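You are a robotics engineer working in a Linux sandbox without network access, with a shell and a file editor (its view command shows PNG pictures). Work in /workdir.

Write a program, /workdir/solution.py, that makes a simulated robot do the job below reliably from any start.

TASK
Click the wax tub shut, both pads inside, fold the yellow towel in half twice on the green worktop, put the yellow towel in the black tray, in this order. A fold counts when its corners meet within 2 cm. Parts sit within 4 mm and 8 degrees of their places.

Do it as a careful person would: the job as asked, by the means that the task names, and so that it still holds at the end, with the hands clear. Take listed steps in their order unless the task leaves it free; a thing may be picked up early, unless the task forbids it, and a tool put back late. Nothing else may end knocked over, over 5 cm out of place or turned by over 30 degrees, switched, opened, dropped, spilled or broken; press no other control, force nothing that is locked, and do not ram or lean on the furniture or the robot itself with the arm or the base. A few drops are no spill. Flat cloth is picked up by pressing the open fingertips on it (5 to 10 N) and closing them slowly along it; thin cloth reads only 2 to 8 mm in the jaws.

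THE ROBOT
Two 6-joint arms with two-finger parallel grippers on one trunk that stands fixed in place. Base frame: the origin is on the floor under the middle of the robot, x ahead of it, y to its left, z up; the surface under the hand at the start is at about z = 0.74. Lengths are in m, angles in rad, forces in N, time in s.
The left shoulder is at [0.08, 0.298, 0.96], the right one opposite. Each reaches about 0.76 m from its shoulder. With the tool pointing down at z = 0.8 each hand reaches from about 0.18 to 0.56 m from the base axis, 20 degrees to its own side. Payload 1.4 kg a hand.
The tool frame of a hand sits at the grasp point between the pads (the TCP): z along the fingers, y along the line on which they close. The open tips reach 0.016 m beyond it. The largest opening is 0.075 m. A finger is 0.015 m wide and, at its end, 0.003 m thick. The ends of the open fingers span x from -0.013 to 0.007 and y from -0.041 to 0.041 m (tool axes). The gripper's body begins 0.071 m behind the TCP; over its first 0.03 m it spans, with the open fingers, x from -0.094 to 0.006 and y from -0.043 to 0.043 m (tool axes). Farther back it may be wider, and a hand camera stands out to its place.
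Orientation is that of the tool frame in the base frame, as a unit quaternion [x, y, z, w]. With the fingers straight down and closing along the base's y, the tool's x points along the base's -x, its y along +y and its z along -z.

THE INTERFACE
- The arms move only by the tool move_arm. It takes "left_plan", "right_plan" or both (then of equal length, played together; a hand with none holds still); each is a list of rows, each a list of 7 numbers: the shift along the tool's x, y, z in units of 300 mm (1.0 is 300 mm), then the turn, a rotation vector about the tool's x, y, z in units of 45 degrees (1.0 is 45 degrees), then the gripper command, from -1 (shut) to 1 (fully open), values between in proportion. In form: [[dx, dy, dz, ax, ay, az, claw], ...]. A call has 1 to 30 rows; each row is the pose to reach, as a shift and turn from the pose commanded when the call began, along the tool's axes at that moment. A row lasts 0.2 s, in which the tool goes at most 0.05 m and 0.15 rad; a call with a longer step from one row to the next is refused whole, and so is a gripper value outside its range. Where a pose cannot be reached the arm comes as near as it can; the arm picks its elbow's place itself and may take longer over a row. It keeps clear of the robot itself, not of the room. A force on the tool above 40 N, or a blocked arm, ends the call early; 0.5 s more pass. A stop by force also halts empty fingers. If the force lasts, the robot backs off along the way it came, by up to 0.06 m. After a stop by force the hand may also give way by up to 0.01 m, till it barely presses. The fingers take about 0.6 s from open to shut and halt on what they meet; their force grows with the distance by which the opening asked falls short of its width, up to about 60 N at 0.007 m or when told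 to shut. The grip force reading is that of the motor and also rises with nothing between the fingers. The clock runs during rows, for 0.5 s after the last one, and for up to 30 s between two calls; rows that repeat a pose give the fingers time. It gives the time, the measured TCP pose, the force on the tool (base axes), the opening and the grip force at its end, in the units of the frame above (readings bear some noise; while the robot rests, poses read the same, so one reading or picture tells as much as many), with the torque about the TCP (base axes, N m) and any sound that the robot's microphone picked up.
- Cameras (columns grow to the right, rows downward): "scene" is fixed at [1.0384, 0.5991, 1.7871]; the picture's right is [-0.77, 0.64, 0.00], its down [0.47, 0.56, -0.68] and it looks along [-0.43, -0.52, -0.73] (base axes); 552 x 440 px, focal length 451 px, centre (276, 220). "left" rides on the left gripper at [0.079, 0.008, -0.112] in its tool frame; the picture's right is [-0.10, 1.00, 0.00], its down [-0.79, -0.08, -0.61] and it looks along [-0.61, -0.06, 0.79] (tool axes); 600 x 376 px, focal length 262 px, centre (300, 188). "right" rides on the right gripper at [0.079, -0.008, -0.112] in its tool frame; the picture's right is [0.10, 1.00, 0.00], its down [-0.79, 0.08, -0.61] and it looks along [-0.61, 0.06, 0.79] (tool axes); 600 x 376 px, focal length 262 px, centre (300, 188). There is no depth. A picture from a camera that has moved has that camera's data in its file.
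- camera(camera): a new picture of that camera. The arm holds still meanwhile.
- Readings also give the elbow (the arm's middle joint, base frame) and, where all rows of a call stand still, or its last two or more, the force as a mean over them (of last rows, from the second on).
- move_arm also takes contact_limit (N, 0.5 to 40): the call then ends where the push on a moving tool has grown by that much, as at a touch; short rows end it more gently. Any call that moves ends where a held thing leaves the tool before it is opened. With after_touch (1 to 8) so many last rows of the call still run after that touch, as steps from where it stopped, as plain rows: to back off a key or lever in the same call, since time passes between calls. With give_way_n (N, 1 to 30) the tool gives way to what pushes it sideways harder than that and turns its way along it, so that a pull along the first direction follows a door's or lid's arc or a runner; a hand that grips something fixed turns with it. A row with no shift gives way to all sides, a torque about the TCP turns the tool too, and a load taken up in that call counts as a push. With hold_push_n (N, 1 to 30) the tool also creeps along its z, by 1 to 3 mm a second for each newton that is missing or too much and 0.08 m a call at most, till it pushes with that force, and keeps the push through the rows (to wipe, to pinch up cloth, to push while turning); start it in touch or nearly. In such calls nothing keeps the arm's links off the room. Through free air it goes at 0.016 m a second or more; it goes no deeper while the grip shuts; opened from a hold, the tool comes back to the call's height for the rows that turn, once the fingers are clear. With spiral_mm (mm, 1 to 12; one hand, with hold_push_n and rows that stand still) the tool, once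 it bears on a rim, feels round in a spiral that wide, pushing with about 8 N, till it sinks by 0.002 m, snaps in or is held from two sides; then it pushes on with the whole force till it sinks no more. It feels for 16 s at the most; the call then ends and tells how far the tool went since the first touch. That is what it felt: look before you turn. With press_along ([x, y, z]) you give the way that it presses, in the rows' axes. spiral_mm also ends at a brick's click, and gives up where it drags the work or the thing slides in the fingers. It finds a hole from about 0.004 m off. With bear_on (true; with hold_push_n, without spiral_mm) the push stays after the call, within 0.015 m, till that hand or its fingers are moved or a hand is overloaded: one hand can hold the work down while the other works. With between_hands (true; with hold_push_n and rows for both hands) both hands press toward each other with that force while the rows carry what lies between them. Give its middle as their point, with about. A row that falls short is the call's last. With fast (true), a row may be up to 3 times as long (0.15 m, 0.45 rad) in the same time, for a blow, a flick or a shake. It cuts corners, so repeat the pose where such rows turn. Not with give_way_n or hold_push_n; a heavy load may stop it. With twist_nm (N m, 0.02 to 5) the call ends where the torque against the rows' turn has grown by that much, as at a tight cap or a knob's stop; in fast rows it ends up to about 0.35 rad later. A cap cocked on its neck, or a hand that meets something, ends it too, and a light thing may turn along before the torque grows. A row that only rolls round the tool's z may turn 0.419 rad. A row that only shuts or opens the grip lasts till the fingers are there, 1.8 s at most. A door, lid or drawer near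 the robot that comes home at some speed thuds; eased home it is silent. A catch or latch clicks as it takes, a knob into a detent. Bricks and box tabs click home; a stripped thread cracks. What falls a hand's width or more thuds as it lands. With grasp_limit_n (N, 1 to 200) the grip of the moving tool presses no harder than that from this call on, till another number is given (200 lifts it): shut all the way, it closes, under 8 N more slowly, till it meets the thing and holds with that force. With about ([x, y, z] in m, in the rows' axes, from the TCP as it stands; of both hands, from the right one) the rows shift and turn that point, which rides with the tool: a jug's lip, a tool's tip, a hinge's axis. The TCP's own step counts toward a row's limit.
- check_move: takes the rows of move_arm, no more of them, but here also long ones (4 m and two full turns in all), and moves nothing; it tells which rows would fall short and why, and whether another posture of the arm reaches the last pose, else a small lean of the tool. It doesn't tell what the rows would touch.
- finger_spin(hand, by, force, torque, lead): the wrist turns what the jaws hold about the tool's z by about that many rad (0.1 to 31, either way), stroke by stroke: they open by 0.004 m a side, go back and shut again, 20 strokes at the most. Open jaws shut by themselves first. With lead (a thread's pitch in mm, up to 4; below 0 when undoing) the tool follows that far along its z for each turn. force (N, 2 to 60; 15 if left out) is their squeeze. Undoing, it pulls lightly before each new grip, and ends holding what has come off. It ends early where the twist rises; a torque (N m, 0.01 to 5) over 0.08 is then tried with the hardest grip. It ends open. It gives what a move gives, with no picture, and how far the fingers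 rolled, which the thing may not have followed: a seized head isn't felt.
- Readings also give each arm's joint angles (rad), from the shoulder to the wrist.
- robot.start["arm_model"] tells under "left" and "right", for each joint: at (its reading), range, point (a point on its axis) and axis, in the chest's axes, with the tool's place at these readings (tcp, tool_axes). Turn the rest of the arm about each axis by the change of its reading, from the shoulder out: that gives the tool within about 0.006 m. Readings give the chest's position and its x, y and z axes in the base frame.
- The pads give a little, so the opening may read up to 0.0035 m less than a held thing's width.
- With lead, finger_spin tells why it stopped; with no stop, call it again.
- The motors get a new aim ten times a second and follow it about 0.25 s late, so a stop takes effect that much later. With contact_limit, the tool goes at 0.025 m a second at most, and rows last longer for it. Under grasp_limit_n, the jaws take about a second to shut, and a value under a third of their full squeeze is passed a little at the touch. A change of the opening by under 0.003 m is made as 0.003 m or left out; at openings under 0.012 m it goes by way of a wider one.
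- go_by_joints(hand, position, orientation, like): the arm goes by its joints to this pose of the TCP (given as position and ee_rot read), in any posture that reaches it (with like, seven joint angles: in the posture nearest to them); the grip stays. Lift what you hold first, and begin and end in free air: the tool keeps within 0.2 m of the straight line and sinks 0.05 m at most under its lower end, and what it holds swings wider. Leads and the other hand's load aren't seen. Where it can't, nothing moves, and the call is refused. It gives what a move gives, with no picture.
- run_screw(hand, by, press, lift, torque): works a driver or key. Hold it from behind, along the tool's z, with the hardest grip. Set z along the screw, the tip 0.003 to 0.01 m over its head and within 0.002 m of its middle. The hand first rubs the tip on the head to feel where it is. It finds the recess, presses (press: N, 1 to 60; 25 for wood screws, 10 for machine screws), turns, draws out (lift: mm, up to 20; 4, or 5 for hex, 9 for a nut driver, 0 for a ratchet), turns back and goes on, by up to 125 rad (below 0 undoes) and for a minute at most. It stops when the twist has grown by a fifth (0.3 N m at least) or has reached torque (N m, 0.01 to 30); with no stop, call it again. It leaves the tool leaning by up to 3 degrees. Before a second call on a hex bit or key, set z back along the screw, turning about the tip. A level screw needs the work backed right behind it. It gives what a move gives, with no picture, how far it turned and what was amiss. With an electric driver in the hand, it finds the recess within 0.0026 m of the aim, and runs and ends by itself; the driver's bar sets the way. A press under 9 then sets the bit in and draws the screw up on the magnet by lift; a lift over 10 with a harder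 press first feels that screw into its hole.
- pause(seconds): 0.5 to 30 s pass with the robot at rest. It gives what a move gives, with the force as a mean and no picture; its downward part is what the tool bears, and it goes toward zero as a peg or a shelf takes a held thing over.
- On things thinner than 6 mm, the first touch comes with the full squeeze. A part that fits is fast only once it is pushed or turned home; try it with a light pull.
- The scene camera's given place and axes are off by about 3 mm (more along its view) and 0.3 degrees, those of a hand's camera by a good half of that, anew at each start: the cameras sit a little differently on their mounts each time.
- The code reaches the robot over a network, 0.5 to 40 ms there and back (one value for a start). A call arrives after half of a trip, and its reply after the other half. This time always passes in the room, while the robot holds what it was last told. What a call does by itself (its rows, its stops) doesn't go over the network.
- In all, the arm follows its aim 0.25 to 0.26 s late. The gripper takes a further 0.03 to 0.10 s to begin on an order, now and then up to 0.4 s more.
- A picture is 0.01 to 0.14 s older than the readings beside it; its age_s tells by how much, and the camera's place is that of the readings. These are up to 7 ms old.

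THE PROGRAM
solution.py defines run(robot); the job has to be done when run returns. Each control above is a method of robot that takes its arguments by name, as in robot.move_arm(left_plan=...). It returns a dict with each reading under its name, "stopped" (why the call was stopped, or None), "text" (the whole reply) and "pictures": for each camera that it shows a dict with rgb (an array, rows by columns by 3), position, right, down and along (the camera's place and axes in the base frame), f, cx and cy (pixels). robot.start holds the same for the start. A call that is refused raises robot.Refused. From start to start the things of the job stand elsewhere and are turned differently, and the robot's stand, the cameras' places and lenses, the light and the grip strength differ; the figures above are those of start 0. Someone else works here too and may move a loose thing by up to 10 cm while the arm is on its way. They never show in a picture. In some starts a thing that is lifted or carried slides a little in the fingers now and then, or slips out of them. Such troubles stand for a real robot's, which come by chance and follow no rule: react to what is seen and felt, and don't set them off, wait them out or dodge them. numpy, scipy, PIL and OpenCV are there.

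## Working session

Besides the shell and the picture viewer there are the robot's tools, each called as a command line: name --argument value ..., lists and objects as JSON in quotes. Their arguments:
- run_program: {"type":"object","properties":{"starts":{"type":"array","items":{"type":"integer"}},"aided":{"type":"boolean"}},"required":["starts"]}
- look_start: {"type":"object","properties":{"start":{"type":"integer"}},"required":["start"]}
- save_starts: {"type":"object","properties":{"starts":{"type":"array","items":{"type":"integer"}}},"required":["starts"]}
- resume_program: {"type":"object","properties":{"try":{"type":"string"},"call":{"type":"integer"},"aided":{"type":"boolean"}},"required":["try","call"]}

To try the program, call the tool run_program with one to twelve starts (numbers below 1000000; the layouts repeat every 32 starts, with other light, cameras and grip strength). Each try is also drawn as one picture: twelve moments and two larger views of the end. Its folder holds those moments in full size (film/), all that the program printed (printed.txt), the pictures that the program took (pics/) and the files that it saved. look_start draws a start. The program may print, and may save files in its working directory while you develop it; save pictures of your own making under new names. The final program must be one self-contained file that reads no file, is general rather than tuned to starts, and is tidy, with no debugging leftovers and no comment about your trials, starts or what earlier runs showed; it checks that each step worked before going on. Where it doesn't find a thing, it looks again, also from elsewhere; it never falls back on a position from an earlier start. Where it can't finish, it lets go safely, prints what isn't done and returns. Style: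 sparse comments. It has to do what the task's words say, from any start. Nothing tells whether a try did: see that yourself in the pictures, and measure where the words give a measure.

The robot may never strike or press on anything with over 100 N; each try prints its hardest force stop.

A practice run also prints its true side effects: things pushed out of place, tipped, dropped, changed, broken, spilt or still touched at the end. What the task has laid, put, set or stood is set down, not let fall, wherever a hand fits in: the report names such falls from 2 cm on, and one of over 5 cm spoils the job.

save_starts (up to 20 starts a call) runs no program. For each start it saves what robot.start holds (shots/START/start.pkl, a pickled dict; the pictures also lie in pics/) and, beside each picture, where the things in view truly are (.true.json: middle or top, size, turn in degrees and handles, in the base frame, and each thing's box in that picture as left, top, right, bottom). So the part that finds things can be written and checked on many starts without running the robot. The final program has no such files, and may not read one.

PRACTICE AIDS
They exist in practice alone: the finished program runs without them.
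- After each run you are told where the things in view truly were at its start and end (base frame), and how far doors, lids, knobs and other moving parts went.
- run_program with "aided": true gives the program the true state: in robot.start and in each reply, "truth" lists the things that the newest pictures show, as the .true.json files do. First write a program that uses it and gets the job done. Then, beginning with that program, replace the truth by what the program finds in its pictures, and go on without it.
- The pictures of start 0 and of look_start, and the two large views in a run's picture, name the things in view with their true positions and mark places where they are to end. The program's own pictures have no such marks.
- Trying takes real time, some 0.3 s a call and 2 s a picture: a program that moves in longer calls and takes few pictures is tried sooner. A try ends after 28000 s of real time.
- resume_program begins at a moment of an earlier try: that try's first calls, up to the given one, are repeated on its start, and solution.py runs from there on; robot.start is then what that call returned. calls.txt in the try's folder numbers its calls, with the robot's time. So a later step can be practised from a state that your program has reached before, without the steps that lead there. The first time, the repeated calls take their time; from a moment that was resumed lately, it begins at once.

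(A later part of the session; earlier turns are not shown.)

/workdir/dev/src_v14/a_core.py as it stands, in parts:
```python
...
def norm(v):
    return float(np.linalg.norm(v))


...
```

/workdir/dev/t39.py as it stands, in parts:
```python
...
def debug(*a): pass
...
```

run_program --starts '[1144,1145,1146,1147,1148,1149,1150,1151,1152,1153,1154,1155]'

```text
start 1144: the program ran to its end; ended at 283 s after 270 calls; force stops 0; side effects: none; picture: runs/170_start1144/film.png
truly, at the start (base frame, m): wax tub middle [0.499, 0.211, 0.772], turned -107.0 degrees; wax pad middle [0.4, 0.306, 0.748], turned -57.0 degrees; wax pad middle [0.279, 0.285, 0.748], turned 52.0 degrees; tub lid middle [0.35, 0.464, 0.747], turned 10.0 degrees; yellow towel middle [0.448, -0.032, 0.744], its own corners [[0.251, 0.113, 0.744], [0.293, -0.227, 0.743], [0.647, -0.186, 0.745], [0.601, 0.167, 0.744]], 98% lying open; green worktop top [0.552, -0.05, 0.74], turned -90.0 degrees; black tray top [0.41, -0.4, 0.744], turned -90.0 degrees
truly, at the end (base frame, m): wax tub middle [0.498, 0.21, 0.772], turned -107.0 degrees; tub lid middle [0.498, 0.21, 0.799], turned 7.0 degrees; yellow towel middle [0.413, -0.406, 0.756], its own corners [[0.49, -0.312, 0.752], [0.487, -0.304, 0.755], [0.488, -0.317, 0.765], [0.491, -0.317, 0.747]], 26% lying open; green worktop top [0.552, -0.05, 0.74], turned -90.0 degrees; black tray top [0.41, -0.4, 0.744], turned -90.0 degrees; black tray middle [0.41, -0.4, 0.76], turned -90.0 degrees

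start 1145: the program ran to its end; ended at 267 s after 262 calls; force stops 0; side effects: none; picture: runs/170_start1145/film.png
truly, at the start (base frame, m): wax tub middle [0.28, 0.436, 0.772], turned 178.0 degrees; wax pad middle [0.26, 0.353, 0.748], turned -156.0 degrees; wax pad middle [0.464, 0.279, 0.748], turned 74.0 degrees; tub lid middle [0.328, 0.258, 0.747], turned -83.0 degrees; yellow towel middle [0.516, -0.026, 0.744], its own corners [[0.319, 0.12, 0.744], [0.36, -0.22, 0.743], [0.715, -0.181, 0.745], [0.67, 0.172, 0.744]], 97% lying open; green worktop top [0.552, -0.05, 0.74], turned -90.0 degrees; black tray top [0.41, -0.4, 0.744], turned -90.0 degrees; black tray middle [0.41, -0.4, 0.76], turned -90.0 degrees
truly, at the end (base frame, m): wax tub middle [0.277, 0.439, 0.772], turned 178.0 degrees; tub lid middle [0.277, 0.439, 0.799], turned -41.0 degrees; yellow towel middle [0.415, -0.408, 0.756], its own corners [[0.493, -0.321, 0.752], [0.489, -0.304, 0.751], [0.493, -0.317, 0.763], [0.491, -0.318, 0.747]], 26% lying open; green worktop top [0.552, -0.05, 0.74], turned -90.0 degrees; black tray top [0.41, -0.4, 0.744], turned -90.0 degrees; black tray middle [0.41, -0.4, 0.76], turned -90.0 degrees

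start 1146: the program ran to its end; ended at 285 s after 238 calls; force stops 0; side effects: none; picture: runs/170_start1146/film.png
truly, at the start (base frame, m): wax tub middle [0.566, 0.531, 0.772], turned 18.0 degrees; wax pad middle [0.428, 0.481, 0.748], turned -167.0 degrees; wax pad middle [0.462, 0.326, 0.748], turned 41.0 degrees; tub lid middle [0.33, 0.576, 0.747], turned -132.0 degrees; yellow towel middle [0.452, 0.058, 0.744], its own corners [[0.254, 0.202, 0.744], [0.298, -0.138, 0.743], [0.652, -0.095, 0.745], [0.604, 0.258, 0.744]], 98% lying open; green worktop top [0.552, 0.05, 0.74], turned -90.0 degrees; black tray top [0.41, -0.3, 0.744], turned -90.0 degrees; black tray middle [0.41, -0.3, 0.76], turned -90.0 degrees
truly, at the end (base frame, m): wax tub middle [0.566, 0.531, 0.772], turned 18.0 degrees; tub lid middle [0.566, 0.531, 0.799], turned -153.0 degrees; yellow towel middle [0.412, -0.31, 0.756], its own corners [[0.485, -0.217, 0.752], [0.484, -0.204, 0.757], [0.489, -0.218, 0.763], [0.483, -0.218, 0.747]], 27% lying open; green worktop top [0.552, 0.05, 0.74], turned -90.0 degrees; black tray top [0.41, -0.3, 0.744], turned -90.0 degrees; black tray middle [0.41, -0.3, 0.76], turned -90.0 degrees

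start 1147: the program ran to its end; ended at 368 s after 338 calls; force stops 0; side effects: none; picture: runs/170_start1147/film.png
truly, at the start (base frame, m): wax tub middle [0.435, 0.223, 0.772], turned -26.0 degrees; wax pad middle [0.321, 0.062, 0.748], turned -19.0 degrees; wax pad middle [0.578, 0.117, 0.748], turned -74.0 degrees; tub lid middle [0.398, 0.321, 0.747], turned 70.0 degrees; yellow towel middle [0.509, -0.138, 0.744], its own corners [[0.297, -0.015, 0.744], [0.376, -0.349, 0.743], [0.724, -0.269, 0.745], [0.639, 0.076, 0.744]], 98% lying open; green worktop top [0.552, -0.15, 0.74], turned -90.0 degrees; black tray top [0.41, -0.5, 0.744], turned -90.0 degrees; red tray middle [0.31, 0.76, 0.753], turned -90.0 degrees
truly, at the end (base frame, m): wax tub middle [0.435, 0.223, 0.772], turned -25.0 degrees; tub lid middle [0.435, 0.223, 0.799], turned 28.0 degrees; yellow towel middle [0.411, -0.503, 0.756], its own corners [[0.485, -0.407, 0.752], [0.484, -0.402, 0.758], [0.49, -0.416, 0.764], [0.487, -0.409, 0.747]], 26% lying open; green worktop top [0.552, -0.15, 0.74], turned -90.0 degrees; black tray top [0.41, -0.5, 0.744], turned -90.0 degrees; black tray middle [0.41, -0.5, 0.76], turned -90.0 degrees

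start 1148: the program ran to its end; ended at 274 s after 250 calls; force stops 0; side effects: none; picture: runs/170_start1148/film.png
truly, at the start (base frame, m): wax tub middle [0.417, 0.42, 0.772], turned 35.0 degrees; wax pad middle [0.484, 0.191, 0.748], turned 110.0 degrees; wax pad middle [0.418, 0.279, 0.748], turned -163.0 degrees; tub lid middle [0.345, 0.186, 0.747], turned -46.0 degrees; yellow towel middle [0.435, -0.071, 0.744], its own corners [[0.223, 0.053, 0.744], [0.301, -0.281, 0.743], [0.649, -0.204, 0.745], [0.566, 0.142, 0.744]], 98% lying open; green worktop top [0.552, -0.1, 0.74], turned -90.0 degrees; black tray top [0.41, -0.45, 0.744], turned -90.0 degrees
truly, at the end (base frame, m): wax tub middle [0.414, 0.42, 0.772], turned 36.0 degrees; tub lid middle [0.414, 0.42, 0.799], turned -5.0 degrees; yellow towel middle [0.412, -0.461, 0.756], its own corners [[0.491, -0.377, 0.752], [0.487, -0.362, 0.751], [0.494, -0.373, 0.763], [0.489, -0.371, 0.747]], 26% lying open; green worktop top [0.552, -0.1, 0.74], turned -90.0 degrees; black tray top [0.41, -0.45, 0.744], turned -90.0 degrees; black tray middle [0.41, -0.45, 0.76], turned -90.0 degrees

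start 1149: the program ran to its end; ended at 300 s after 274 calls; force stops 0; side effects: none; picture: runs/170_start1149/film.png
truly, at the start (base frame, m): wax tub middle [0.272, 0.275, 0.772], turned 92.0 degrees; wax pad middle [0.361, 0.343, 0.748], turned -69.0 degrees; wax pad middle [0.405, 0.44, 0.748], turned 161.0 degrees; tub lid middle [0.303, 0.457, 0.747], turned -2.0 degrees; yellow towel middle [0.467, 0.083, 0.744], its own corners [[0.27, 0.229, 0.744], [0.311, -0.111, 0.743], [0.666, -0.072, 0.745], [0.621, 0.281, 0.744]], 98% lying open; green worktop top [0.502, 0.05, 0.74], turned -90.0 degrees; black tray top [0.36, -0.3, 0.744], turned -90.0 degrees; black tray middle [0.36, -0.3, 0.76], turned -90.0 degrees
truly, at the end (base frame, m): wax tub middle [0.274, 0.276, 0.772], turned 90.0 degrees; tub lid middle [0.274, 0.276, 0.799], turned -42.0 degrees; yellow towel middle [0.361, -0.304, 0.756], its own corners [[0.429, -0.202, 0.753], [0.426, -0.202, 0.759], [0.434, -0.215, 0.764], [0.429, -0.202, 0.747]], 26% lying open; green worktop top [0.502, 0.05, 0.74], turned -90.0 degrees; black tray top [0.36, -0.3, 0.744], turned -90.0 degrees; black tray middle [0.36, -0.3, 0.76], turned -90.0 degrees

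start 1150: the program ran to its end; ended at 258 s after 225 calls; force stops 0; side effects: none; picture: runs/170_start1150/film.png
truly, at the start (base frame, m): wax tub middle [0.39, 0.443, 0.772], turned 144.0 degrees; wax pad middle [0.443, 0.243, 0.748], turned -154.0 degrees; wax pad middle [0.509, 0.465, 0.748], turned -168.0 degrees; tub lid middle [0.354, 0.268, 0.747], turned 89.0 degrees; yellow towel middle [0.463, 0.004, 0.744], its own corners [[0.264, 0.147, 0.744], [0.31, -0.193, 0.743], [0.664, -0.148, 0.745], [0.614, 0.204, 0.744]], 98% lying open; green worktop top [0.552, 0.0, 0.74], turned -90.0 degrees; black tray top [0.41, -0.35, 0.744], turned -90.0 degrees
truly, at the end (base frame, m): wax tub middle [0.389, 0.443, 0.772], turned 144.0 degrees; tub lid middle [0.389, 0.443, 0.799], turned 120.0 degrees; yellow towel middle [0.412, -0.352, 0.756], its own corners [[0.485, -0.256, 0.752], [0.486, -0.25, 0.757], [0.49, -0.264, 0.765], [0.485, -0.257, 0.747]], 26% lying open; green worktop top [0.552, 0.0, 0.74], turned -90.0 degrees; black tray top [0.41, -0.35, 0.744], turned -90.0 degrees; black tray middle [0.41, -0.35, 0.76], turned -90.0 degrees

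start 1151: the program ran to its end; ended at 296 s after 260 calls; force stops 0; side effects: none; picture: runs/170_start1151/film.png
truly, at the start (base frame, m): wax tub middle [0.368, 0.225, 0.772], turned -10.0 degrees; wax pad middle [0.62, 0.329, 0.748], turned -20.0 degrees; wax pad middle [0.517, 0.229, 0.748], turned 91.0 degrees; tub lid middle [0.566, 0.424, 0.747], turned 30.0 degrees; yellow towel middle [0.558, -0.002, 0.744], its own corners [[0.361, 0.144, 0.744], [0.402, -0.197, 0.743], [0.757, -0.157, 0.745], [0.711, 0.196, 0.744]], 98% lying open; green worktop top [0.652, -0.05, 0.74], turned -90.0 degrees; black tray top [0.51, -0.4, 0.744], turned -90.0 degrees; black tray middle [0.51, -0.4, 0.76], turned -90.0 degrees
truly, at the end (base frame, m): wax tub middle [0.366, 0.226, 0.772], turned -10.0 degrees; tub lid middle [0.366, 0.226, 0.799], turned 3.0 degrees; yellow towel middle [0.51, -0.406, 0.756], its own corners [[0.59, -0.318, 0.753], [0.586, -0.306, 0.756], [0.595, -0.32, 0.763], [0.59, -0.317, 0.747]], 27% lying open; green worktop top [0.652, -0.05, 0.74], turned -90.0 degrees; black tray top [0.51, -0.4, 0.744], turned -90.0 degrees; black tray middle [0.51, -0.4, 0.76], turned -90.0 degrees

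start 1152: the program ran to its end; ended at 279 s after 234 calls; force stops 0; side effects: none; picture: runs/170_start1152/film.png
truly, at the start (base frame, m): wax tub middle [0.521, 0.421, 0.772], turned -122.0 degrees; wax pad middle [0.546, 0.19, 0.748], turned -23.0 degrees; wax pad middle [0.328, 0.356, 0.748], turned 1.0 degrees; tub lid middle [0.442, 0.222, 0.747], turned 128.0 degrees; yellow towel middle [0.498, -0.047, 0.744], its own corners [[0.304, 0.104, 0.744], [0.338, -0.238, 0.743], [0.693, -0.206, 0.745], [0.656, 0.147, 0.744]], 97% lying open; green worktop top [0.602, -0.05, 0.74], turned -90.0 degrees; black tray top [0.46, -0.4, 0.744], turned -90.0 degrees; black tray middle [0.46, -0.4, 0.76], turned -90.0 degrees
truly, at the end (base frame, m): wax tub middle [0.52, 0.42, 0.772], turned -123.0 degrees; tub lid middle [0.52, 0.42, 0.799], turned 54.0 degrees; yellow towel middle [0.464, -0.411, 0.756], its own corners [[0.541, -0.32, 0.752], [0.54, -0.309, 0.755], [0.543, -0.322, 0.764], [0.539, -0.323, 0.747]], 26% lying open; green worktop top [0.602, -0.05, 0.74], turned -90.0 degrees; black tray top [0.46, -0.4, 0.744], turned -90.0 degrees; black tray middle [0.46, -0.4, 0.76], turned -90.0 degrees

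start 1153: the program ran to its end; ended at 268 s after 233 calls; force stops 0; side effects: none; picture: runs/170_start1153/film.png
truly, at the start (base frame, m): wax tub middle [0.474, 0.49, 0.772], turned -164.0 degrees; wax pad middle [0.36, 0.364, 0.748], turned -97.0 degrees; wax pad middle [0.516, 0.244, 0.748], turned 112.0 degrees; tub lid middle [0.497, 0.383, 0.747], turned -170.0 degrees; yellow towel middle [0.548, 0.026, 0.744], its own corners [[0.344, 0.162, 0.744], [0.402, -0.176, 0.743], [0.754, -0.119, 0.745], [0.692, 0.231, 0.744]], 98% lying open; green worktop top [0.652, 0.0, 0.74], turned -90.0 degrees; black tray top [0.51, -0.35, 0.744], turned -90.0 degrees
truly, at the end (base frame, m): wax tub middle [0.473, 0.489, 0.772], turned -165.0 degrees; tub lid middle [0.473, 0.489, 0.799], turned 164.0 degrees; yellow towel middle [0.511, -0.362, 0.756], its own corners [[0.589, -0.27, 0.753], [0.588, -0.262, 0.757], [0.593, -0.28, 0.765], [0.588, -0.269, 0.747]], 26% lying open; green worktop top [0.652, 0.0, 0.74], turned -90.0 degrees; black tray top [0.51, -0.35, 0.744], turned -90.0 degrees; black tray middle [0.51, -0.35, 0.76], turned -90.0 degrees

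start 1154: the program ran to its end; ended at 305 s after 267 calls; force stops 0; side effects: none; picture: runs/170_start1154/film.png
truly, at the start (base frame, m): wax tub middle [0.426, 0.425, 0.772], turned 135.0 degrees; wax pad middle [0.539, 0.415, 0.748], turned 43.0 degrees; wax pad middle [0.638, 0.208, 0.748], turned -52.0 degrees; tub lid middle [0.418, 0.275, 0.747], turned 55.0 degrees; yellow towel middle [0.516, -0.048, 0.744], its own corners [[0.322, 0.102, 0.744], [0.357, -0.24, 0.743], [0.712, -0.206, 0.745], [0.673, 0.147, 0.744]], 98% lying open; green worktop top [0.602, -0.05, 0.74], turned -90.0 degrees; black tray top [0.46, -0.4, 0.744], turned -90.0 degrees
truly, at the end (base frame, m): wax tub middle [0.423, 0.425, 0.772], turned 133.0 degrees; tub lid middle [0.423, 0.425, 0.799], turned 79.0 degrees; yellow towel middle [0.459, -0.409, 0.756], its own corners [[0.536, -0.319, 0.752], [0.537, -0.31, 0.756], [0.544, -0.323, 0.764], [0.534, -0.32, 0.747]], 27% lying open; green worktop top [0.602, -0.05, 0.74], turned -90.0 degrees; black tray top [0.46, -0.4, 0.744], turned -90.0 degrees; black tray middle [0.46, -0.4, 0.76], turned -90.0 degrees

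start 1155: the program ran to its end; ended at 372 s after 328 calls; force stops 0; side effects: none; picture: runs/170_start1155/film.png
truly, at the start (base frame, m): wax tub middle [0.405, 0.176, 0.772], turned 116.0 degrees; wax pad middle [0.29, 0.117, 0.748], turned -167.0 degrees; wax pad middle [0.628, 0.195, 0.748], turned -116.0 degrees; tub lid middle [0.517, 0.326, 0.747], turned -112.0 degrees; yellow towel middle [0.489, -0.134, 0.744], its own corners [[0.281, -0.003, 0.744], [0.348, -0.34, 0.743], [0.699, -0.273, 0.745], [0.627, 0.075, 0.744]], 98% lying open; green worktop top [0.602, -0.15, 0.74], turned -90.0 degrees; black tray top [0.46, -0.5, 0.744], turned -90.0 degrees
truly, at the end (base frame, m): wax tub middle [0.405, 0.176, 0.772], turned 115.0 degrees; tub lid middle [0.405, 0.176, 0.799], turned -95.0 degrees; yellow towel middle [0.471, -0.51, 0.756], its own corners [[0.551, -0.42, 0.752], [0.544, -0.41, 0.751], [0.552, -0.426, 0.763], [0.548, -0.417, 0.747]], 26% lying open; green worktop top [0.602, -0.15, 0.74], turned -90.0 degrees; black tray top [0.46, -0.5, 0.744], turned -90.0 degrees; black tray middle [0.46, -0.5, 0.76], turned -90.0 degrees
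```

```bash
cd /workdir && cat src/b_vision.py
```

```text
def chroma(rgb):
    f = np.log(np.maximum(rgb, 0) + 8.0)
    return np.stack([f[..., 0] - f[..., 1], f[..., 2] - f[..., 1], f[..., 1]], -1)


def is_colour(kind, tone):
    """tone: log red/green, log blue/green and log brightness, each less that of the worktop."""
    r, b, light = tone[..., 0], tone[..., 1], tone[..., 2]
    if kind == "green":
        return (np.abs(r) < 0.16) & (np.abs(b) < 0.14)
    if kind == "pad":
        return (r > 0.64) & (b < 0.05)
    if kind == "towel":
        return (r > 0.22) & (r < 0.64) & (b < -0.15) & (light > -0.7)
    if kind == "lid":
        return (r > 0.14) & (r < 0.5) & (b > 0.02) & (b < 0.35) & (light > -0.65)
    if kind == "white":
        return is_colour("lid", tone) & (light > 0.15)
    if kind == "tub":
        return (b - r > 0.42) & (b > 0.15)
    return (r > 0.1) & (r < 0.6) & (b > 0.03) & (light < -0.65)


class View:
    """One picture, with its camera's corrected pose."""

    def __init__(self, picture, arm=None, scene_fix=np.zeros(6)):
        self.rgb = picture["rgb"].astype(np.float32)
        self.f, self.centre = picture["f"], np.array([picture["cx"], picture["cy"]]) - 0.5
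        self.arm = arm
        p = np.array(picture["position"], float)
        R = Rotation.from_matrix(np.c_[picture["right"], picture["down"], picture["along"]]).as_matrix()
        if arm:
            hand_p, hand_R, _ = arm.chain(arm.motor)
            self.q, p, R = arm.q, hand_R.T @ (p - hand_p) - TIP, hand_R.T @ R
        self.mount = (p, R)
        self.aim(scene_fix)
        tone = chroma(cv2.GaussianBlur(self.rgb, (0, 0), 0.8))
        greenish = tone[(tone[..., 0] < -0.08) & (tone[..., 1] < -0.05) & (tone[..., 2] > 3.9)]
        self.green = np.median(greenish, 0) if len(greenish) > 300 else np.array([-0.3, -0.2, 4.8])
        self.tone = tone - self.green

    def aim(self, scene_fix):
        p, R = self.mount
        if self.arm:
            hand_p, hand_R, _ = self.arm.fk(self.q)
            self.p, self.R = hand_p + hand_R @ p, hand_R @ R
        else:
            self.p, self.R = p + scene_fix[:3], rot(scene_fix[3:]) @ R

    def pixel(self, points):
        d = (np.asarray(points) - self.p) @ self.R
        return self.centre + self.f * d[..., :2] / np.maximum(d[..., 2:], 1e-3)

    def ray(self, pixels):
        d = (np.asarray(pixels, float) - self.centre) / self.f
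        return np.concatenate([d, np.ones_like(d[..., :1])], -1) @ self.R.T

    def place(self, pixels, z):
        d = self.ray(pixels)
        return self.p + d * (z - self.p[2]) / np.minimum(d[..., 2:], -1e-3)

    def mask(self, kind):
        return is_colour(kind, self.tone).astype(np.uint8)

    def bare(self, shape):
        """The share of a shape in the picture that shows only worktop or towel."""
        tone = self.tone[shape > 0]
        return np.mean(is_colour("green", tone) | is_colour("towel", tone)) if len(tone) > 30 else 0.0

    def towel_mask(self, least=200):
        """Yellow patches within the arms' range; wood is redder and darker."""
        mask = cv2.morphologyEx(self.mask("towel"), cv2.MORPH_OPEN, np.ones((3, 3), np.uint8))
        count, labels, stats, middles = cv2.connectedComponentsWithStats(mask)
        keep = np.zeros(count, np.uint8)
        for i in range(1, count):
            if stats[i, cv2.CC_STAT_AREA] > least:
                x, y, _ = self.place(middles[i], TABLE)
                r, b, light = np.median(self.tone[labels == i], 0)
                keep[i] = 0.1 < x < 0.8 and abs(y) < 0.65 and b < -0.27 and light > -0.25 and r < 0.58
        return keep[labels]

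    def edges(self, pixels, normals, reach, accept):
        """The strongest colour step along each normal whose two sides pass accept(inner, outer)."""
        t = np.arange(-reach - 3, reach + 3.01, 0.5)
        side = np.c_[-normals[:, 1], normals[:, 0]]
        profile = 0
        for k in (-1, 0, 1):
            uv = (pixels[:, None] + t[None, :, None] * normals[:, None] + k * side[:, None]).astype(np.float32)
            profile = profile + cv2.remap(self.rgb, uv[..., 0], uv[..., 1], cv2.INTER_LINEAR,
                                          borderMode=cv2.BORDER_REPLICATE) / 3
        m = np.arange(6, len(t) - 6)
        inner = (profile[:, m - 3] + profile[:, m - 4] + profile[:, m - 5]) / 3
        outer = (profile[:, m + 3] + profile[:, m + 4] + profile[:, m + 5]) / 3
        size = np.linalg.norm(outer - inner, axis=2) + 1e-6
        change = (outer - inner) / size[..., None]
        strength = ((profile[:, m + 1] - profile[:, m - 1]) * change).sum(2)
        strength *= accept(chroma(inner) - self.green, chroma(outer) - self.green)
        i, k = np.arange(len(pixels)), strength.argmax(1)
        around = profile[i[:, None], m[k][:, None] + np.arange(-4, 5)] - inner[i, k][:, None]
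        share = np.clip((around * change[i, k][:, None]).sum(2) / size[i, k][:, None], 0, 1)
        found = pixels + (t[m[k]] + 0.5 * (4.5 - share.sum(1)))[:, None] * normals
        inside = np.all((found > 3) & (found < np.array(self.rgb.shape[1::-1]) - 4), axis=1)
        return found, (strength[i, k] > 2) & inside

    def border(self, mask, accept, reach=2):
        """Sub-pixel points on a mask's outline, and their outward normals."""
        lines = [c[:, 0] for c in cv2.findContours(mask, cv2.RETR_EXTERNAL, cv2.CHAIN_APPROX_NONE)[0]]
        if not lines:
            return np.zeros((0, 2)), np.zeros((0, 2))
        along = np.vstack([np.roll(c, -3, 0) - np.roll(c, 3, 0) for c in lines]).astype(float)
        normals = np.c_[-along[:, 1], along[:, 0]] / np.maximum(np.linalg.norm(along, axis=1), 1e-6)[:, None]
        found, good = self.edges(np.vstack(lines).astype(float), normals, reach, accept)
        return found[good], normals[good]

    def outline(self, mask, inside, z):
        """Places at height z where a mask's patches meet the bare worktop, and their outward normals."""
        found, normals = self.border(mask, lambda a, b: inside(a) & is_colour("green", b))
        u, v = np.clip((found + 6 * normals).round().astype(int), 0, np.array(mask.shape[::-1]) - 1).T
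        bare = is_colour("green", self.tone[v, u])
        found, normals = found[bare], normals[bare]
        places = self.place(found, z)
        out = np.cross(self.place(found + np.c_[-normals[:, 1], normals[:, 0]], z) - places, UP)
        out *= np.sign((out * (self.place(found + normals, z) - places)).sum(1))[:, None]
        return places, out / np.maximum(np.linalg.norm(out, axis=1), 1e-9)[:, None]

    def towel_border(self, z=CLOTH, least=200):
        return self.outline(self.towel_mask(least), lambda tone: is_colour("towel", tone), z)


def fit_line(points, normal, scale):
    """Robust line n . p = d through points, starting from a normal."""
    d = np.median(points @ normal)
    for width in (4, 3, 2, 1, 1):
        weight = 1 / (1 + ((points @ normal - d) / (scale * width)) ** 2) ** 2
        middle = np.average(points, 0, weight)
        spread = ((points - middle) * weight[:, None]).T @ (points - middle)
        best = np.linalg.eigh(spread[:2, :2])[1][:, 0]
        normal = at(best * np.sign(best @ normal[:2]), 0)
        d = middle @ normal
    return normal, d


def find_corner(border, guess, normals, span=0.07, slack=0.025):
    """The corner near guess whose two edges face along normals; also the edges' true normals."""
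    places, out = border
    for _ in range(2):
        lines = []
        for n, other in (normals, normals[::-1]):
            offset = places - guess
            near = (out @ n > 0.85) & (np.abs(offset @ n) < slack) & (offset @ other < slack) & (offset @ other > -span)
            if near.sum() < 6 or np.ptp(places[near] @ other) < 0.012:
                return None
            lines.append(fit_line(places[near], n, 0.001))
        normals = [line[0] for line in lines]
        if abs(normals[0] @ normals[1]) > 0.5:
            return None
        guess = at(np.linalg.solve(np.array(normals)[:, :2], [line[1] for line in lines]), places[0, 2])
        slack = 0.008
    return guess, normals


def edge_line(border, point, normal, half=0.06, slack=0.03):
    """The stretch of outline near a point that faces along normal: its point abreast of that one, and its normal."""
    places, out = border
    along = np.cross(UP, normal)
    for slack in (slack, 0.006):
        offset = places - point
        near = (out @ normal > 0.85) & (np.abs(offset @ normal) < slack) & (np.abs(offset @ along) < half)
        if near.sum() < 10 or np.ptp(places[near] @ along) < 0.015:
            return None
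        found, d = fit_line(places[near], normal, 0.001)
        point = point + normal * (d - point @ found) / (normal @ found)
    return point, found


def rounded_edge(view, point, normal, radius, half, slack):
    """The outermost place, abreast of a point, of a rounded edge of the towel; its outline is where sight grazes it."""
    found = edge_line(view.towel_border(TABLE + radius), at(point, TABLE + radius), normal, half, slack)
    if not found:
        return None
    sight = view.p - found[0]
    return found[0] - normal * radius * (np.hypot(sight @ normal, sight[2]) / sight[2] - 1)


def towel_corners(view, z=CLOTH):
    """Near left, near right, far right and far left corner."""
    border = view.towel_border(z, 700)
    places = border[0]
    places = places[(places[:, 0] > 0.1) & (places[:, 0] < 1.0) & (np.abs(places[:, 1]) < 0.7)]
    if len(places) < 60:
        return None
    middle, size, angle = cv2.minAreaRect((places[:, :2] * 1000).astype(np.float32))
    box = np.c_[cv2.boxPoints((middle, size, angle)) / 1000, np.full(4, z)]
    yaw = (np.radians(angle) + np.pi / 4) % (np.pi / 2) - np.pi / 4
    ahead, left = way(yaw), way(yaw + np.pi / 2)
    corners = []
    for a, b in ((-ahead, left), (-ahead, -left), (ahead, -left), (ahead, left)):
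        guess = box[np.argmax(box @ (a + b))]
        found = find_corner(border, guess, [a, b], span=0.12) or find_corner(border, guess, [a, b], span=0.3)
        corners.append(found[0] if found else guess)
    return np.array(corners)


def towel_axes(corners):
    left = unit(at(corners[0] + corners[3] - corners[1] - corners[2], 0))
    return np.cross(left, UP), left


def worktop_edge(view):
    """The x of the worktop's near edge."""
    labels, stats = cv2.connectedComponentsWithStats(cv2.erode(view.mask("green"), np.ones((3, 3), np.uint8)))[1:3]
    v, u = np.nonzero(labels == 1 + np.argmax(stats[1:, cv2.CC_STAT_AREA]))
    return np.percentile(view.place(np.c_[u, v], TABLE)[:, 0], 0.3) - 0.005


def gaps(kind, foot, frame, origin, rays):
    """By how much each ray misses a round thing; zero on its silhouette."""
    o, d = (origin - foot) @ frame, rays @ frame
    slope = d[..., :2] / np.minimum(d[..., 2:], -1e-3)
    nearest = o[2] - (slope @ o[:2]) / np.maximum((slope ** 2).sum(-1), 1e-9)
    return np.min([np.linalg.norm(o[:2] + slope * (np.clip(nearest, low, high) - o[2])[..., None], axis=-1) - radius
                   for radius, low, high in SHAPES[kind]], axis=0)


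def silhouette(view, kind, foot, frame=np.eye(3)):
    mask = np.zeros(view.rgb.shape[:2], np.uint8)
    ring = np.array([way(a) for a in np.linspace(0, 2 * np.pi, 48)])
    for radius, low, high in SHAPES[kind]:
        points = foot + np.vstack([ring * radius + UP * low, ring * radius + UP * high]) @ frame.T
        if np.all((points - view.p) @ view.R[:, 2] > 0.03):
            cv2.fillConvexPoly(mask, cv2.convexHull((view.pixel(points) * 16).astype(np.int32)), 1, shift=4)
    return mask


def fit_round(view, kind, foot, frame=np.eye(3), height=1e-4, reach=8, close=False):
    """Fits a round thing's foot, whose height may be off by so much. Returns it and the share of its outline seen."""
    def accept(inner, outer):
        if kind == "mouth":
            return (outer[..., 1] - outer[..., 0] > 0.4) & (inner[..., 1] - inner[..., 0] < outer[..., 1] - outer[..., 0] - 0.15)
        ground = is_colour("green", outer) | is_colour("towel", outer)
        if kind == "tub" and not close:
            return ground & ~is_colour("green", inner) & ~is_colour("towel", inner) & ~is_colour("pad", inner)
        if kind != "tub" and close:
            ground = (~is_colour(kind, outer) | (outer[..., 2] < inner[..., 2] - 0.2)) & ~is_colour("dark", outer)
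        return ground & is_colour(kind, inner)

    guess, share = foot, 0.0
    for reach in (reach, reach // 2, 2):
        mask = silhouette(view, kind, foot, frame)
        rays = view.ray(view.border(mask, accept, reach)[0])
        if len(rays) < 12:
            return foot, 0.0
        pixel = norm(foot - view.p) / view.f

        def misfit(x):
            return np.r_[gaps(kind, x, frame, view.p, rays) / pixel, (x - guess) @ frame[:, 2] / height]

        fit = least_squares(misfit, foot, loss=robust(len(rays), reach / 4), x_scale=1e-3)
        foot = fit.x
        share = (np.abs(fit.fun[:-1]) < 1.2).sum() / (3.2 * np.sqrt(mask.sum()))
    return foot, share


def robust(count, scale):
    """Cauchy loss on the first count residuals, squares on the rest."""
    def loss(z):
        k = np.where(np.arange(len(z)) < count, 1 / scale ** 2, 1e-9)
        return np.array([np.log1p(k * z) / k, 1 / (1 + k * z), -k / (1 + k * z) ** 2])
    return loss


def find_round(view, kind, level=TABLE):
    """The feet of all such things that stand in plain view, the clearest first."""
    mask = cv2.morphologyEx(view.mask("white" if kind == "lid" else kind), cv2.MORPH_OPEN, np.ones((2, 2), np.uint8))
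    if kind == "tub":
        mask = cv2.morphologyEx(mask, cv2.MORPH_CLOSE, np.ones((5, 5), np.uint8))
    stats, middles = cv2.connectedComponentsWithStats(mask)[2:]
    found = []
    for i in 1 + np.flatnonzero(stats[1:, cv2.CC_STAT_AREA] > 15):
        foot = at(view.place(middles[i], level + 0.6 * SHAPES[kind][0][2]), level)
        if not (0.1 < foot[0] < 0.85 and -0.2 < foot[1] < 0.8):
            continue
        area = silhouette(view, kind, foot).sum()
        if (0.06 if kind == "tub" else 0.25) * area < stats[i, cv2.CC_STAT_AREA] < 2.3 * area:
            foot, share = fit_round(view, kind, foot, reach=int(np.clip(0.35 * np.sqrt(area), 4, 24)))
            found.append((share, foot))
    feet = []
    for share, foot in sorted(found, key=lambda item: -item[0]):
        if share > 0.35 and all(norm(foot - other) > 0.035 for other in feet):
            feet.append(foot)
    return feet


def filling(view, tub):
    """The height of the topmost pad's face in the open tub (0 without one), and how well a level pad fits the view."""
    v, u = np.nonzero(silhouette(view, "mouth", tub))
    orange = view.mask("pad")[v, u] > 0
    fits = [(1 - orange.mean(), 0.0)]
    for z in np.arange(0.037, 0.071, 0.002):
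        places = view.place(np.c_[u, v], tub[2] + z)[:, :2] - tub[:2]
        for shift in [np.zeros(2)] + [0.0017 * way(a)[:2] for a in np.arange(8) * np.pi / 4]:
            fits.append((np.mean((np.linalg.norm(places - shift, axis=1) < 0.0228) == orange), z))
    return max(fits)[::-1]


def calibrate(rig, views, corners):
    """Fits the arms' joint offsets and the scene camera's pose so that all views agree. Returns each arm's agreeing sightings."""
    spread = np.array([0.007, 0.007, 0.009, 0.06, 0.03, 0.03, 0.0025, 0.0025, 0.0025])
    marks = [("corner", corner) for corner in corners]
    marks += [(kind, foot) for kind in KINDS for foot in find_round(views[0], kind)]
    prior = np.r_[spread, spread, [0.004] * 3, [0.006] * 3, np.full(2 * len(marks), 0.1)]
    upright = np.array([0.0, 0.25, 1.6, 1.3, 1.57, 0.0])

    def apply(x):
        for arm, part in zip(rig.arms, (x[:9], x[9:18])):
            arm.offsets = part[:6]
            arm.shift = part[6:] + arm.chain(upright)[0] - arm.chain(upright + part[:6])[0]
        rig.scene_fix = x[18:24]
        for view in views:
            view.aim(rig.scene_fix)
        return np.array([place for _, place in marks]) + np.c_[x[24:].reshape(-1, 2), np.zeros(len(marks))]

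    def misfit(x):
        places = apply(x)
        return np.concatenate([(view.pixel(places[i]) - pixel) * weight for view, i, pixel, weight in seen] + [x / prior])

    x = np.zeros(len(prior))
    for slack in (0.06, 0.02, 0.012):
        places, seen = apply(x), []
        ahead, left = unit(places[3] - places[0]), unit(places[0] - places[1])
        for view in views:
            border = view.towel_border()
            for i, normals in enumerate(([-ahead, left], [-ahead, -left], [ahead, -left], [ahead, left])):
                found = find_corner(border, places[i], normals, 0.06 + slack, slack)
                if found:
                    blur = np.hypot(0.5, 0.002 * view.f / norm(found[0] - view.p))
                    seen.append((view, i, view.pixel(found[0]), 1 / blur))
            for kind in KINDS if slack < 0.05 else ():
                for foot in find_round(view, kind):
                    seen += [(view, i, view.pixel(foot), 1.5) for i in range(4, len(marks))
                             if marks[i][0] == kind and norm(foot - places[i]) < slack]
        x = least_squares(misfit, x, loss=robust(2 * len(seen), slack * 150), x_scale=prior, max_nfev=15).x
    errors = np.linalg.norm(misfit(x)[:2 * len(seen)].reshape(-1, 2), axis=1)
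    return [int(sum(view.arm is arm and error < 2.5 for (view, *_), error in zip(seen, errors))) for arm in rig.arms]


def peaks(values, width, count=3):
    """The places where values crowd, the densest first."""
    found = []
    while len(values) > 5 and len(found) < count:
        near = np.exp(-((values[:, None] - values) / width) ** 2)
        found.append(np.average(values, weights=near[near.sum(1).argmax()]))
        values = values[np.abs(values - found[-1]) > 3 * width]
    return found


def find_tray(view):
    """The middle and the turn of the dark square that lies on the worktop; part of it may be hidden."""
    mask = cv2.morphologyEx(view.mask("dark"), cv2.MORPH_OPEN, np.ones((3, 3), np.uint8))
    if view.arm:
        # The hand's own fingers are as dark.
        height, width = mask.shape
        cv2.fillConvexPoly(mask, np.int32([[0, 1], [0.3, 0.35], [0.7, 0.35], [1, 1]] * np.array([width, height])), 0)
    places, out = view.outline(mask, lambda tone: tone[..., 2] < -0.5, TABLE)
    # On the sides that face away from the camera the outline is the rim's.
    sight = view.p - places
    places = places + sight * (TRAY_RIM / sight[:, 2] * ((sight * out).sum(1) < 0))[:, None]
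    near = np.flatnonzero((places[:, 0] > 0.1) & (places[:, 0] < 0.85) & (places[:, 1] > -0.85) & (places[:, 1] < 0.1))
    near, options = near[::1 + len(near) // 500], []
    for turn in np.radians(np.arange(-44, 45)):
        axes = np.array([way(turn), way(turn + np.pi / 2)])
        spots, faces = places[near] @ axes.T, out[near] @ axes.T
        guesses = np.where(np.abs(faces) > 0.85, spots - np.sign(faces) * TRAY / 2, np.inf)
        for middle in product(*(peaks(column[np.isfinite(column)], 0.006) for column in guesses.T)):
            fits = np.exp(-((guesses - middle) / 0.006) ** 2) * (np.abs(spots - middle)[:, ::-1] < TRAY / 2)
            if min(np.ptp(spots[fits[:, k] > 0.5, 1 - k]) if fits[:, k].max() > 0.5 else 0 for k in (0, 1)) > 0.08:
                options.append((fits.sum(0).prod(), at(middle @ axes, TABLE), turn))
    trays = [(middle, turn) for _, middle, turn in sorted(options, key=lambda option: -option[0])[:20] if middle[0] > 0.25]
    return next((tray for tray in trays if shows_tray(view, tray)), None)


def shows_tray(view, tray):
    """Whether the view bears out that the tray lies there: no worktop shows within it."""
    middle, turn = tray
    rim = np.array([middle + UP * 0.02 + way(turn + a) * TRAY * 0.62 for a in np.radians([45, 135, 225, 315])])
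    inside = cv2.fillConvexPoly(np.zeros(view.rgb.shape[:2], np.uint8), view.pixel(rim).clip(-1e4, 1e4).astype(np.int32), 1) > 0
    return inside.any() and view.mask("green")[inside].mean() < 0.04


def beside(tray, p):
    """How far a place lies to the left of the tray."""
    middle, turn = tray
    return (p - middle) @ way(turn + np.pi / 2) - TRAY / 2


def towel_extent(view, tray):
    """How far the towel reaches from the tray's middle: its least and greatest place, ahead and to the left."""
    middle, turn = tray
    v, u = np.nonzero(view.towel_mask())
    places = (view.place(np.c_[u, v], TABLE + 0.025) - middle) @ np.array([way(turn), way(turn + np.pi / 2)]).T
    places = places[np.abs(places).max(1) < TRAY + 0.05]
    return np.percentile(places, [1, 99], axis=0) if len(places) > 300 else np.full((2, 2), np.inf)
```

```bash
cd /workdir && cat runs/170_*/printed.txt; cat > dev/t60.py <<'E'
import sys,glob,re,numpy as np
np.set_printoptions(precision=2,suppress=True,linewidth=250)
rows=[]
for d in sorted(sum([glob.glob('/workdir/runs/%s_*'%a) for a in sys.argv[1].split(',')],[])):
    try: T=open(d+'/debug.txt').read()
    except: continue
    G=lambda tag:[np.array(eval(x),float) for x in re.findall(r'TOWEL %s (\[\[.*\]\])'%tag,T)]
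    if not (G('FOLD1') and G('FOLD2') and G('STOWED')): continue
    F1,F2,S=G('FOLD1')[-1],G('FOLD2')[-1],G('STOWED')[-1]
    l=F1[3,:2]-F1[2,:2]; l/=np.linalg.norm(l); M=np.array([[l[1],-l[0],0],[*l,0],[0,0,1]])
    f1=np.r_[M@(F1[0]-F1[3]),M@(F1[1]-F1[2])]
    rows.append(np.r_[f1,((F2[:3]-F2[3])@M.T).ravel(),(S[:3]-S[3]).ravel()])
R=np.array(rows)
H='Ax1 Ay1 Az1 Bx1 By1 Bz1 Ax2 Ay2 Az2 Bx2 By2 Bz2 Cx2 Cy2 Cz2 Ax Ay Az Bx By Bz Cx Cy Cz'.split()
V=dict(zip(H,R.T)); V['gy2']=V['By2']-V['Cy2']; V['gy']=V['By']-V['Cy']; V['gx2']=V['Bx2']-V['Cx2']; V['gx']=V['Bx']-V['Cx']
print(len(R)); print(' '.join('%s %.1f(%.1f)'%(k,v.mean(),v.std()) for k,v in V.items()))
def reg(y,xs):
    X=np.c_[np.array([V[x] for x in xs]).T,np.ones(len(R))]; c=np.linalg.lstsq(X,V[y],rcond=None)[0]
    print(y,'=',' '.join('%+.2f %s'%(a,b) for a,b in zip(c,xs+[''])),' res %.1f'%(V[y]-X@c).std())
reg('gy2',['By1']); reg('gy2',['By1','Cy2']); reg('gy',['By1']); reg('gy',['gy2']); reg('gy',['By1','Cy']); reg('gx',['Bx1']); reg('gx',['gx2']); reg('Cx',['Cx2','Bx1']); reg('Bx',['Cx2','Bx1'])
reg('Cy',['Cy2']); reg('Cz',['Cy']); reg('Cz2',['Cy2']); reg('Ay',['Ay1']); reg('Ay',['Ay1','By']); reg('By1',['Ay1'])
E
python3 dev/t60.py 156,157,158,159,161; python3 dev/t60.py 158,159,161; cat dev/variants.txt
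```

```text
59
Ax1 -2.3(2.7) Ay1 0.4(2.2) Az1 8.9(3.2) Bx1 1.9(4.2) By1 12.9(2.8) Bz1 11.2(2.7) Ax2 -1.5(2.7) Ay2 0.6(2.2) Az2 5.1(0.7) Bx2 -1.5(4.7) By2 4.7(5.0) Bz2 8.5(2.7) Cx2 -2.9(3.0) Cy2 -2.8(5.3) Cz2 18.6(2.3) Ax -1.0(2.2) Ay 0.9(2.7) Az 5.1(0.5) Bx -0.9(3.8) By 8.3(6.0) Bz 8.6(2.6) Cx 3.6(3.4) Cy -4.2(6.5) Cz 17.1(1.4) gy2 7.5(3.0) gy 12.5(2.1) gx2 1.4(4.6) gx -4.5(2.5)
gy2 = -0.60 By1 +15.25   res 2.4
gy2 = -0.65 By1 -0.24 Cy2 +15.16   res 2.1
gy = -0.28 By1 +16.13   res 1.9
gy = +0.52 gy2 +8.62   res 1.4
gy = -0.32 By1 -0.13 Cy +16.07   res 1.7
gx = +0.44 Bx1 -5.38   res 1.6
gx = +0.40 gx2 -5.08   res 1.6
Cx = +0.80 Cx2 +0.32 Bx1 +5.33   res 2.4
Bx = +0.72 Cx2 +0.74 Bx1 -0.23   res 2.2
Cy = +0.95 Cy2 -1.60   res 4.1
Cz = -0.13 Cy +16.55   res 1.1
Cz2 = -0.14 Cy2 +18.26   res 2.2
Ay = +0.51 Ay1 +0.71   res 2.4
Ay = +0.46 Ay1 +0.16 By -0.57   res 2.2
By1 = +0.26 Ay1 +12.76   res 2.8
35
Ax1 -1.7(2.4) Ay1 0.2(2.2) Az1 9.3(3.0) Bx1 1.4(3.3) By1 12.2(2.4) Bz1 11.1(2.5) Ax2 -1.0(2.2) Ay2 0.3(2.2) Az2 5.2(0.7) Bx2 -0.8(4.2) By2 5.0(5.5) Bz2 8.6(2.7) Cx2 -2.5(2.2) Cy2 -2.8(5.5) Cz2 18.1(1.7) Ax -0.4(1.9) Ay 0.8(2.3) Az 5.2(0.4) Bx -0.8(3.8) By 9.1(6.0) Bz 8.5(2.7) Cx 3.8(2.9) Cy -3.8(6.5) Cz 17.0(1.4) gy2 7.9(2.6) gy 12.9(1.9) gx2 1.7(4.3) gx -4.6(2.0)
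gy2 = -0.64 By1 +15.67   res 2.2
gy2 = -0.70 By1 -0.17 Cy2 +16.00   res 1.9
gy = -0.14 By1 +14.53   res 1.9
gy = +0.45 gy2 +9.34   res 1.5
gy = -0.25 By1 -0.14 Cy +15.37   res 1.6
gx = +0.39 Bx1 -5.19   res 1.5
gx = +0.32 gx2 -5.17   res 1.4
Cx = +0.62 Cx2 +0.45 Bx1 +4.74   res 2.3
Bx = +0.66 Cx2 +0.84 Bx1 -0.37   res 2.5
Cy = +1.01 Cy2 -0.88   res 3.2
Cz = -0.15 Cy +16.45   res 1.0
Cz2 = -0.13 Cy2 +17.75   res 1.5
Ay = +0.43 Ay1 +0.68   res 2.1
Ay = +0.43 Ay1 +0.02 By +0.53   res 2.1
By1 = +0.29 Ay1 +12.16   res 2.3
{'all': dict(notub=1)}
```

```bash
cd /workdir && cat src/f_stroke.py src/f_stow.py src/f_second.py; ls -la --time-style=full-iso src/f_stroke.py; grep -l -i "stroke" runs/*/solution.py | sed 's/_start.*//' | sort | uniq -c; ls runs/161_start600; du -sh runs; df -h /workdir | tail -1
```

```text
def run(robot):
    import glob
    best = None
    for d in glob.glob('/workdir/runs/*/'):
        if any(d.rstrip('/').endswith(k) for k in eval(open('/workdir/dev/cases.txt').read())):
            last = float(open(d + 'calls.txt').read().split('\n')[-2].split()[1])
            if abs(last - robot.start['clock']) < 0.3: best = d
    rig, state = restore(robot, best + 'state_stow.pkl')
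    rig.robot = robot
    debug('RESTORED', best)
    P.update(variant(key=best.rstrip('/').split('/')[-1]))
    rig.take(robot.pause(seconds=0.5))
    for a in rig.arms: a.sent, a.adrift, a.opening = a.motor, True, a.width; a.q = a.motor
    arm = rig.right
    tray = find_tray(rig.look())
    C = tw(rig, 'before')
    ahead, left = way(tray[1]), way(tray[1] + np.pi / 2)
    R = facing(tray[1])
    for (dx, dy, z, length, opening) in P['strokes']:
        p = at(C[2] - ahead * dx - left * dy, 0.744 + z)
        Rr = arm.leaning(p + UP * 0.04, R, arm.bearing(p))
        rig.move({arm: [(at(p, 0.86), Rr)]}, opening=opening)
        rig.move({arm: [(at(p, 0.78), Rr)]})
        rig.move({arm: [(p, Rr)]}, step=0.005)
        show(rig, 'down', [arm])
        rig.move({arm: [(p + left * length, Rr)]}, step=0.003)
        show(rig, 'stroked', [arm])
        rig.move({arm: [(at(arm.p, 0.84), Rr)]}, step=0.012)
        rig.look(arm)
        N = tw(rig, 'after')
        debug('STROKE', (dx, dy, z, length), 'moved', mm(N - C).astype(int).tolist(), 'rel', mm(N - N[3])[:3].astype(int).tolist())
        C = N


def run(robot):
    rig, path = restore_any(robot)
    P.update(variant(key=0))
    towel = Towel(rig)
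    towel.size = pickle.load(open(path, 'rb'))['state']['size']
    debug([l for l in open(path.replace('state_stow.pkl', 'debug.txt')) if 'TOWEL FOLD2' in l][-1].strip())
    debug('MARK stow')
    towel.do(towel.stow)


def run(robot):
    rig, path = restore_any(robot)
    P.update(variant(key='r'))
    towel = Towel(rig, Tub(rig))
    towel.size = pickle.load(open(path, 'rb'))['state']['size']
    try:
        for step in (towel.second_fold, towel.stow):
            debug('MARK', step.__name__)
            towel.do(step)
    except Trouble as e: print(e)
    save()
-rw-r--r-- 1 agent agent 1506 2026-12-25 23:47:53.964946896 +0000 src/f_stroke.py
      1 runs/096
      1 runs/097
      1 runs/124
calls.txt
debug.txt
film
film.png
log.pkl
pics
printed.txt
solution.py
state_first_fold.pkl
state_second_fold.pkl
state_stow.pkl
36G	runs
/dev/vda        252G   38G   44G  47% /
```

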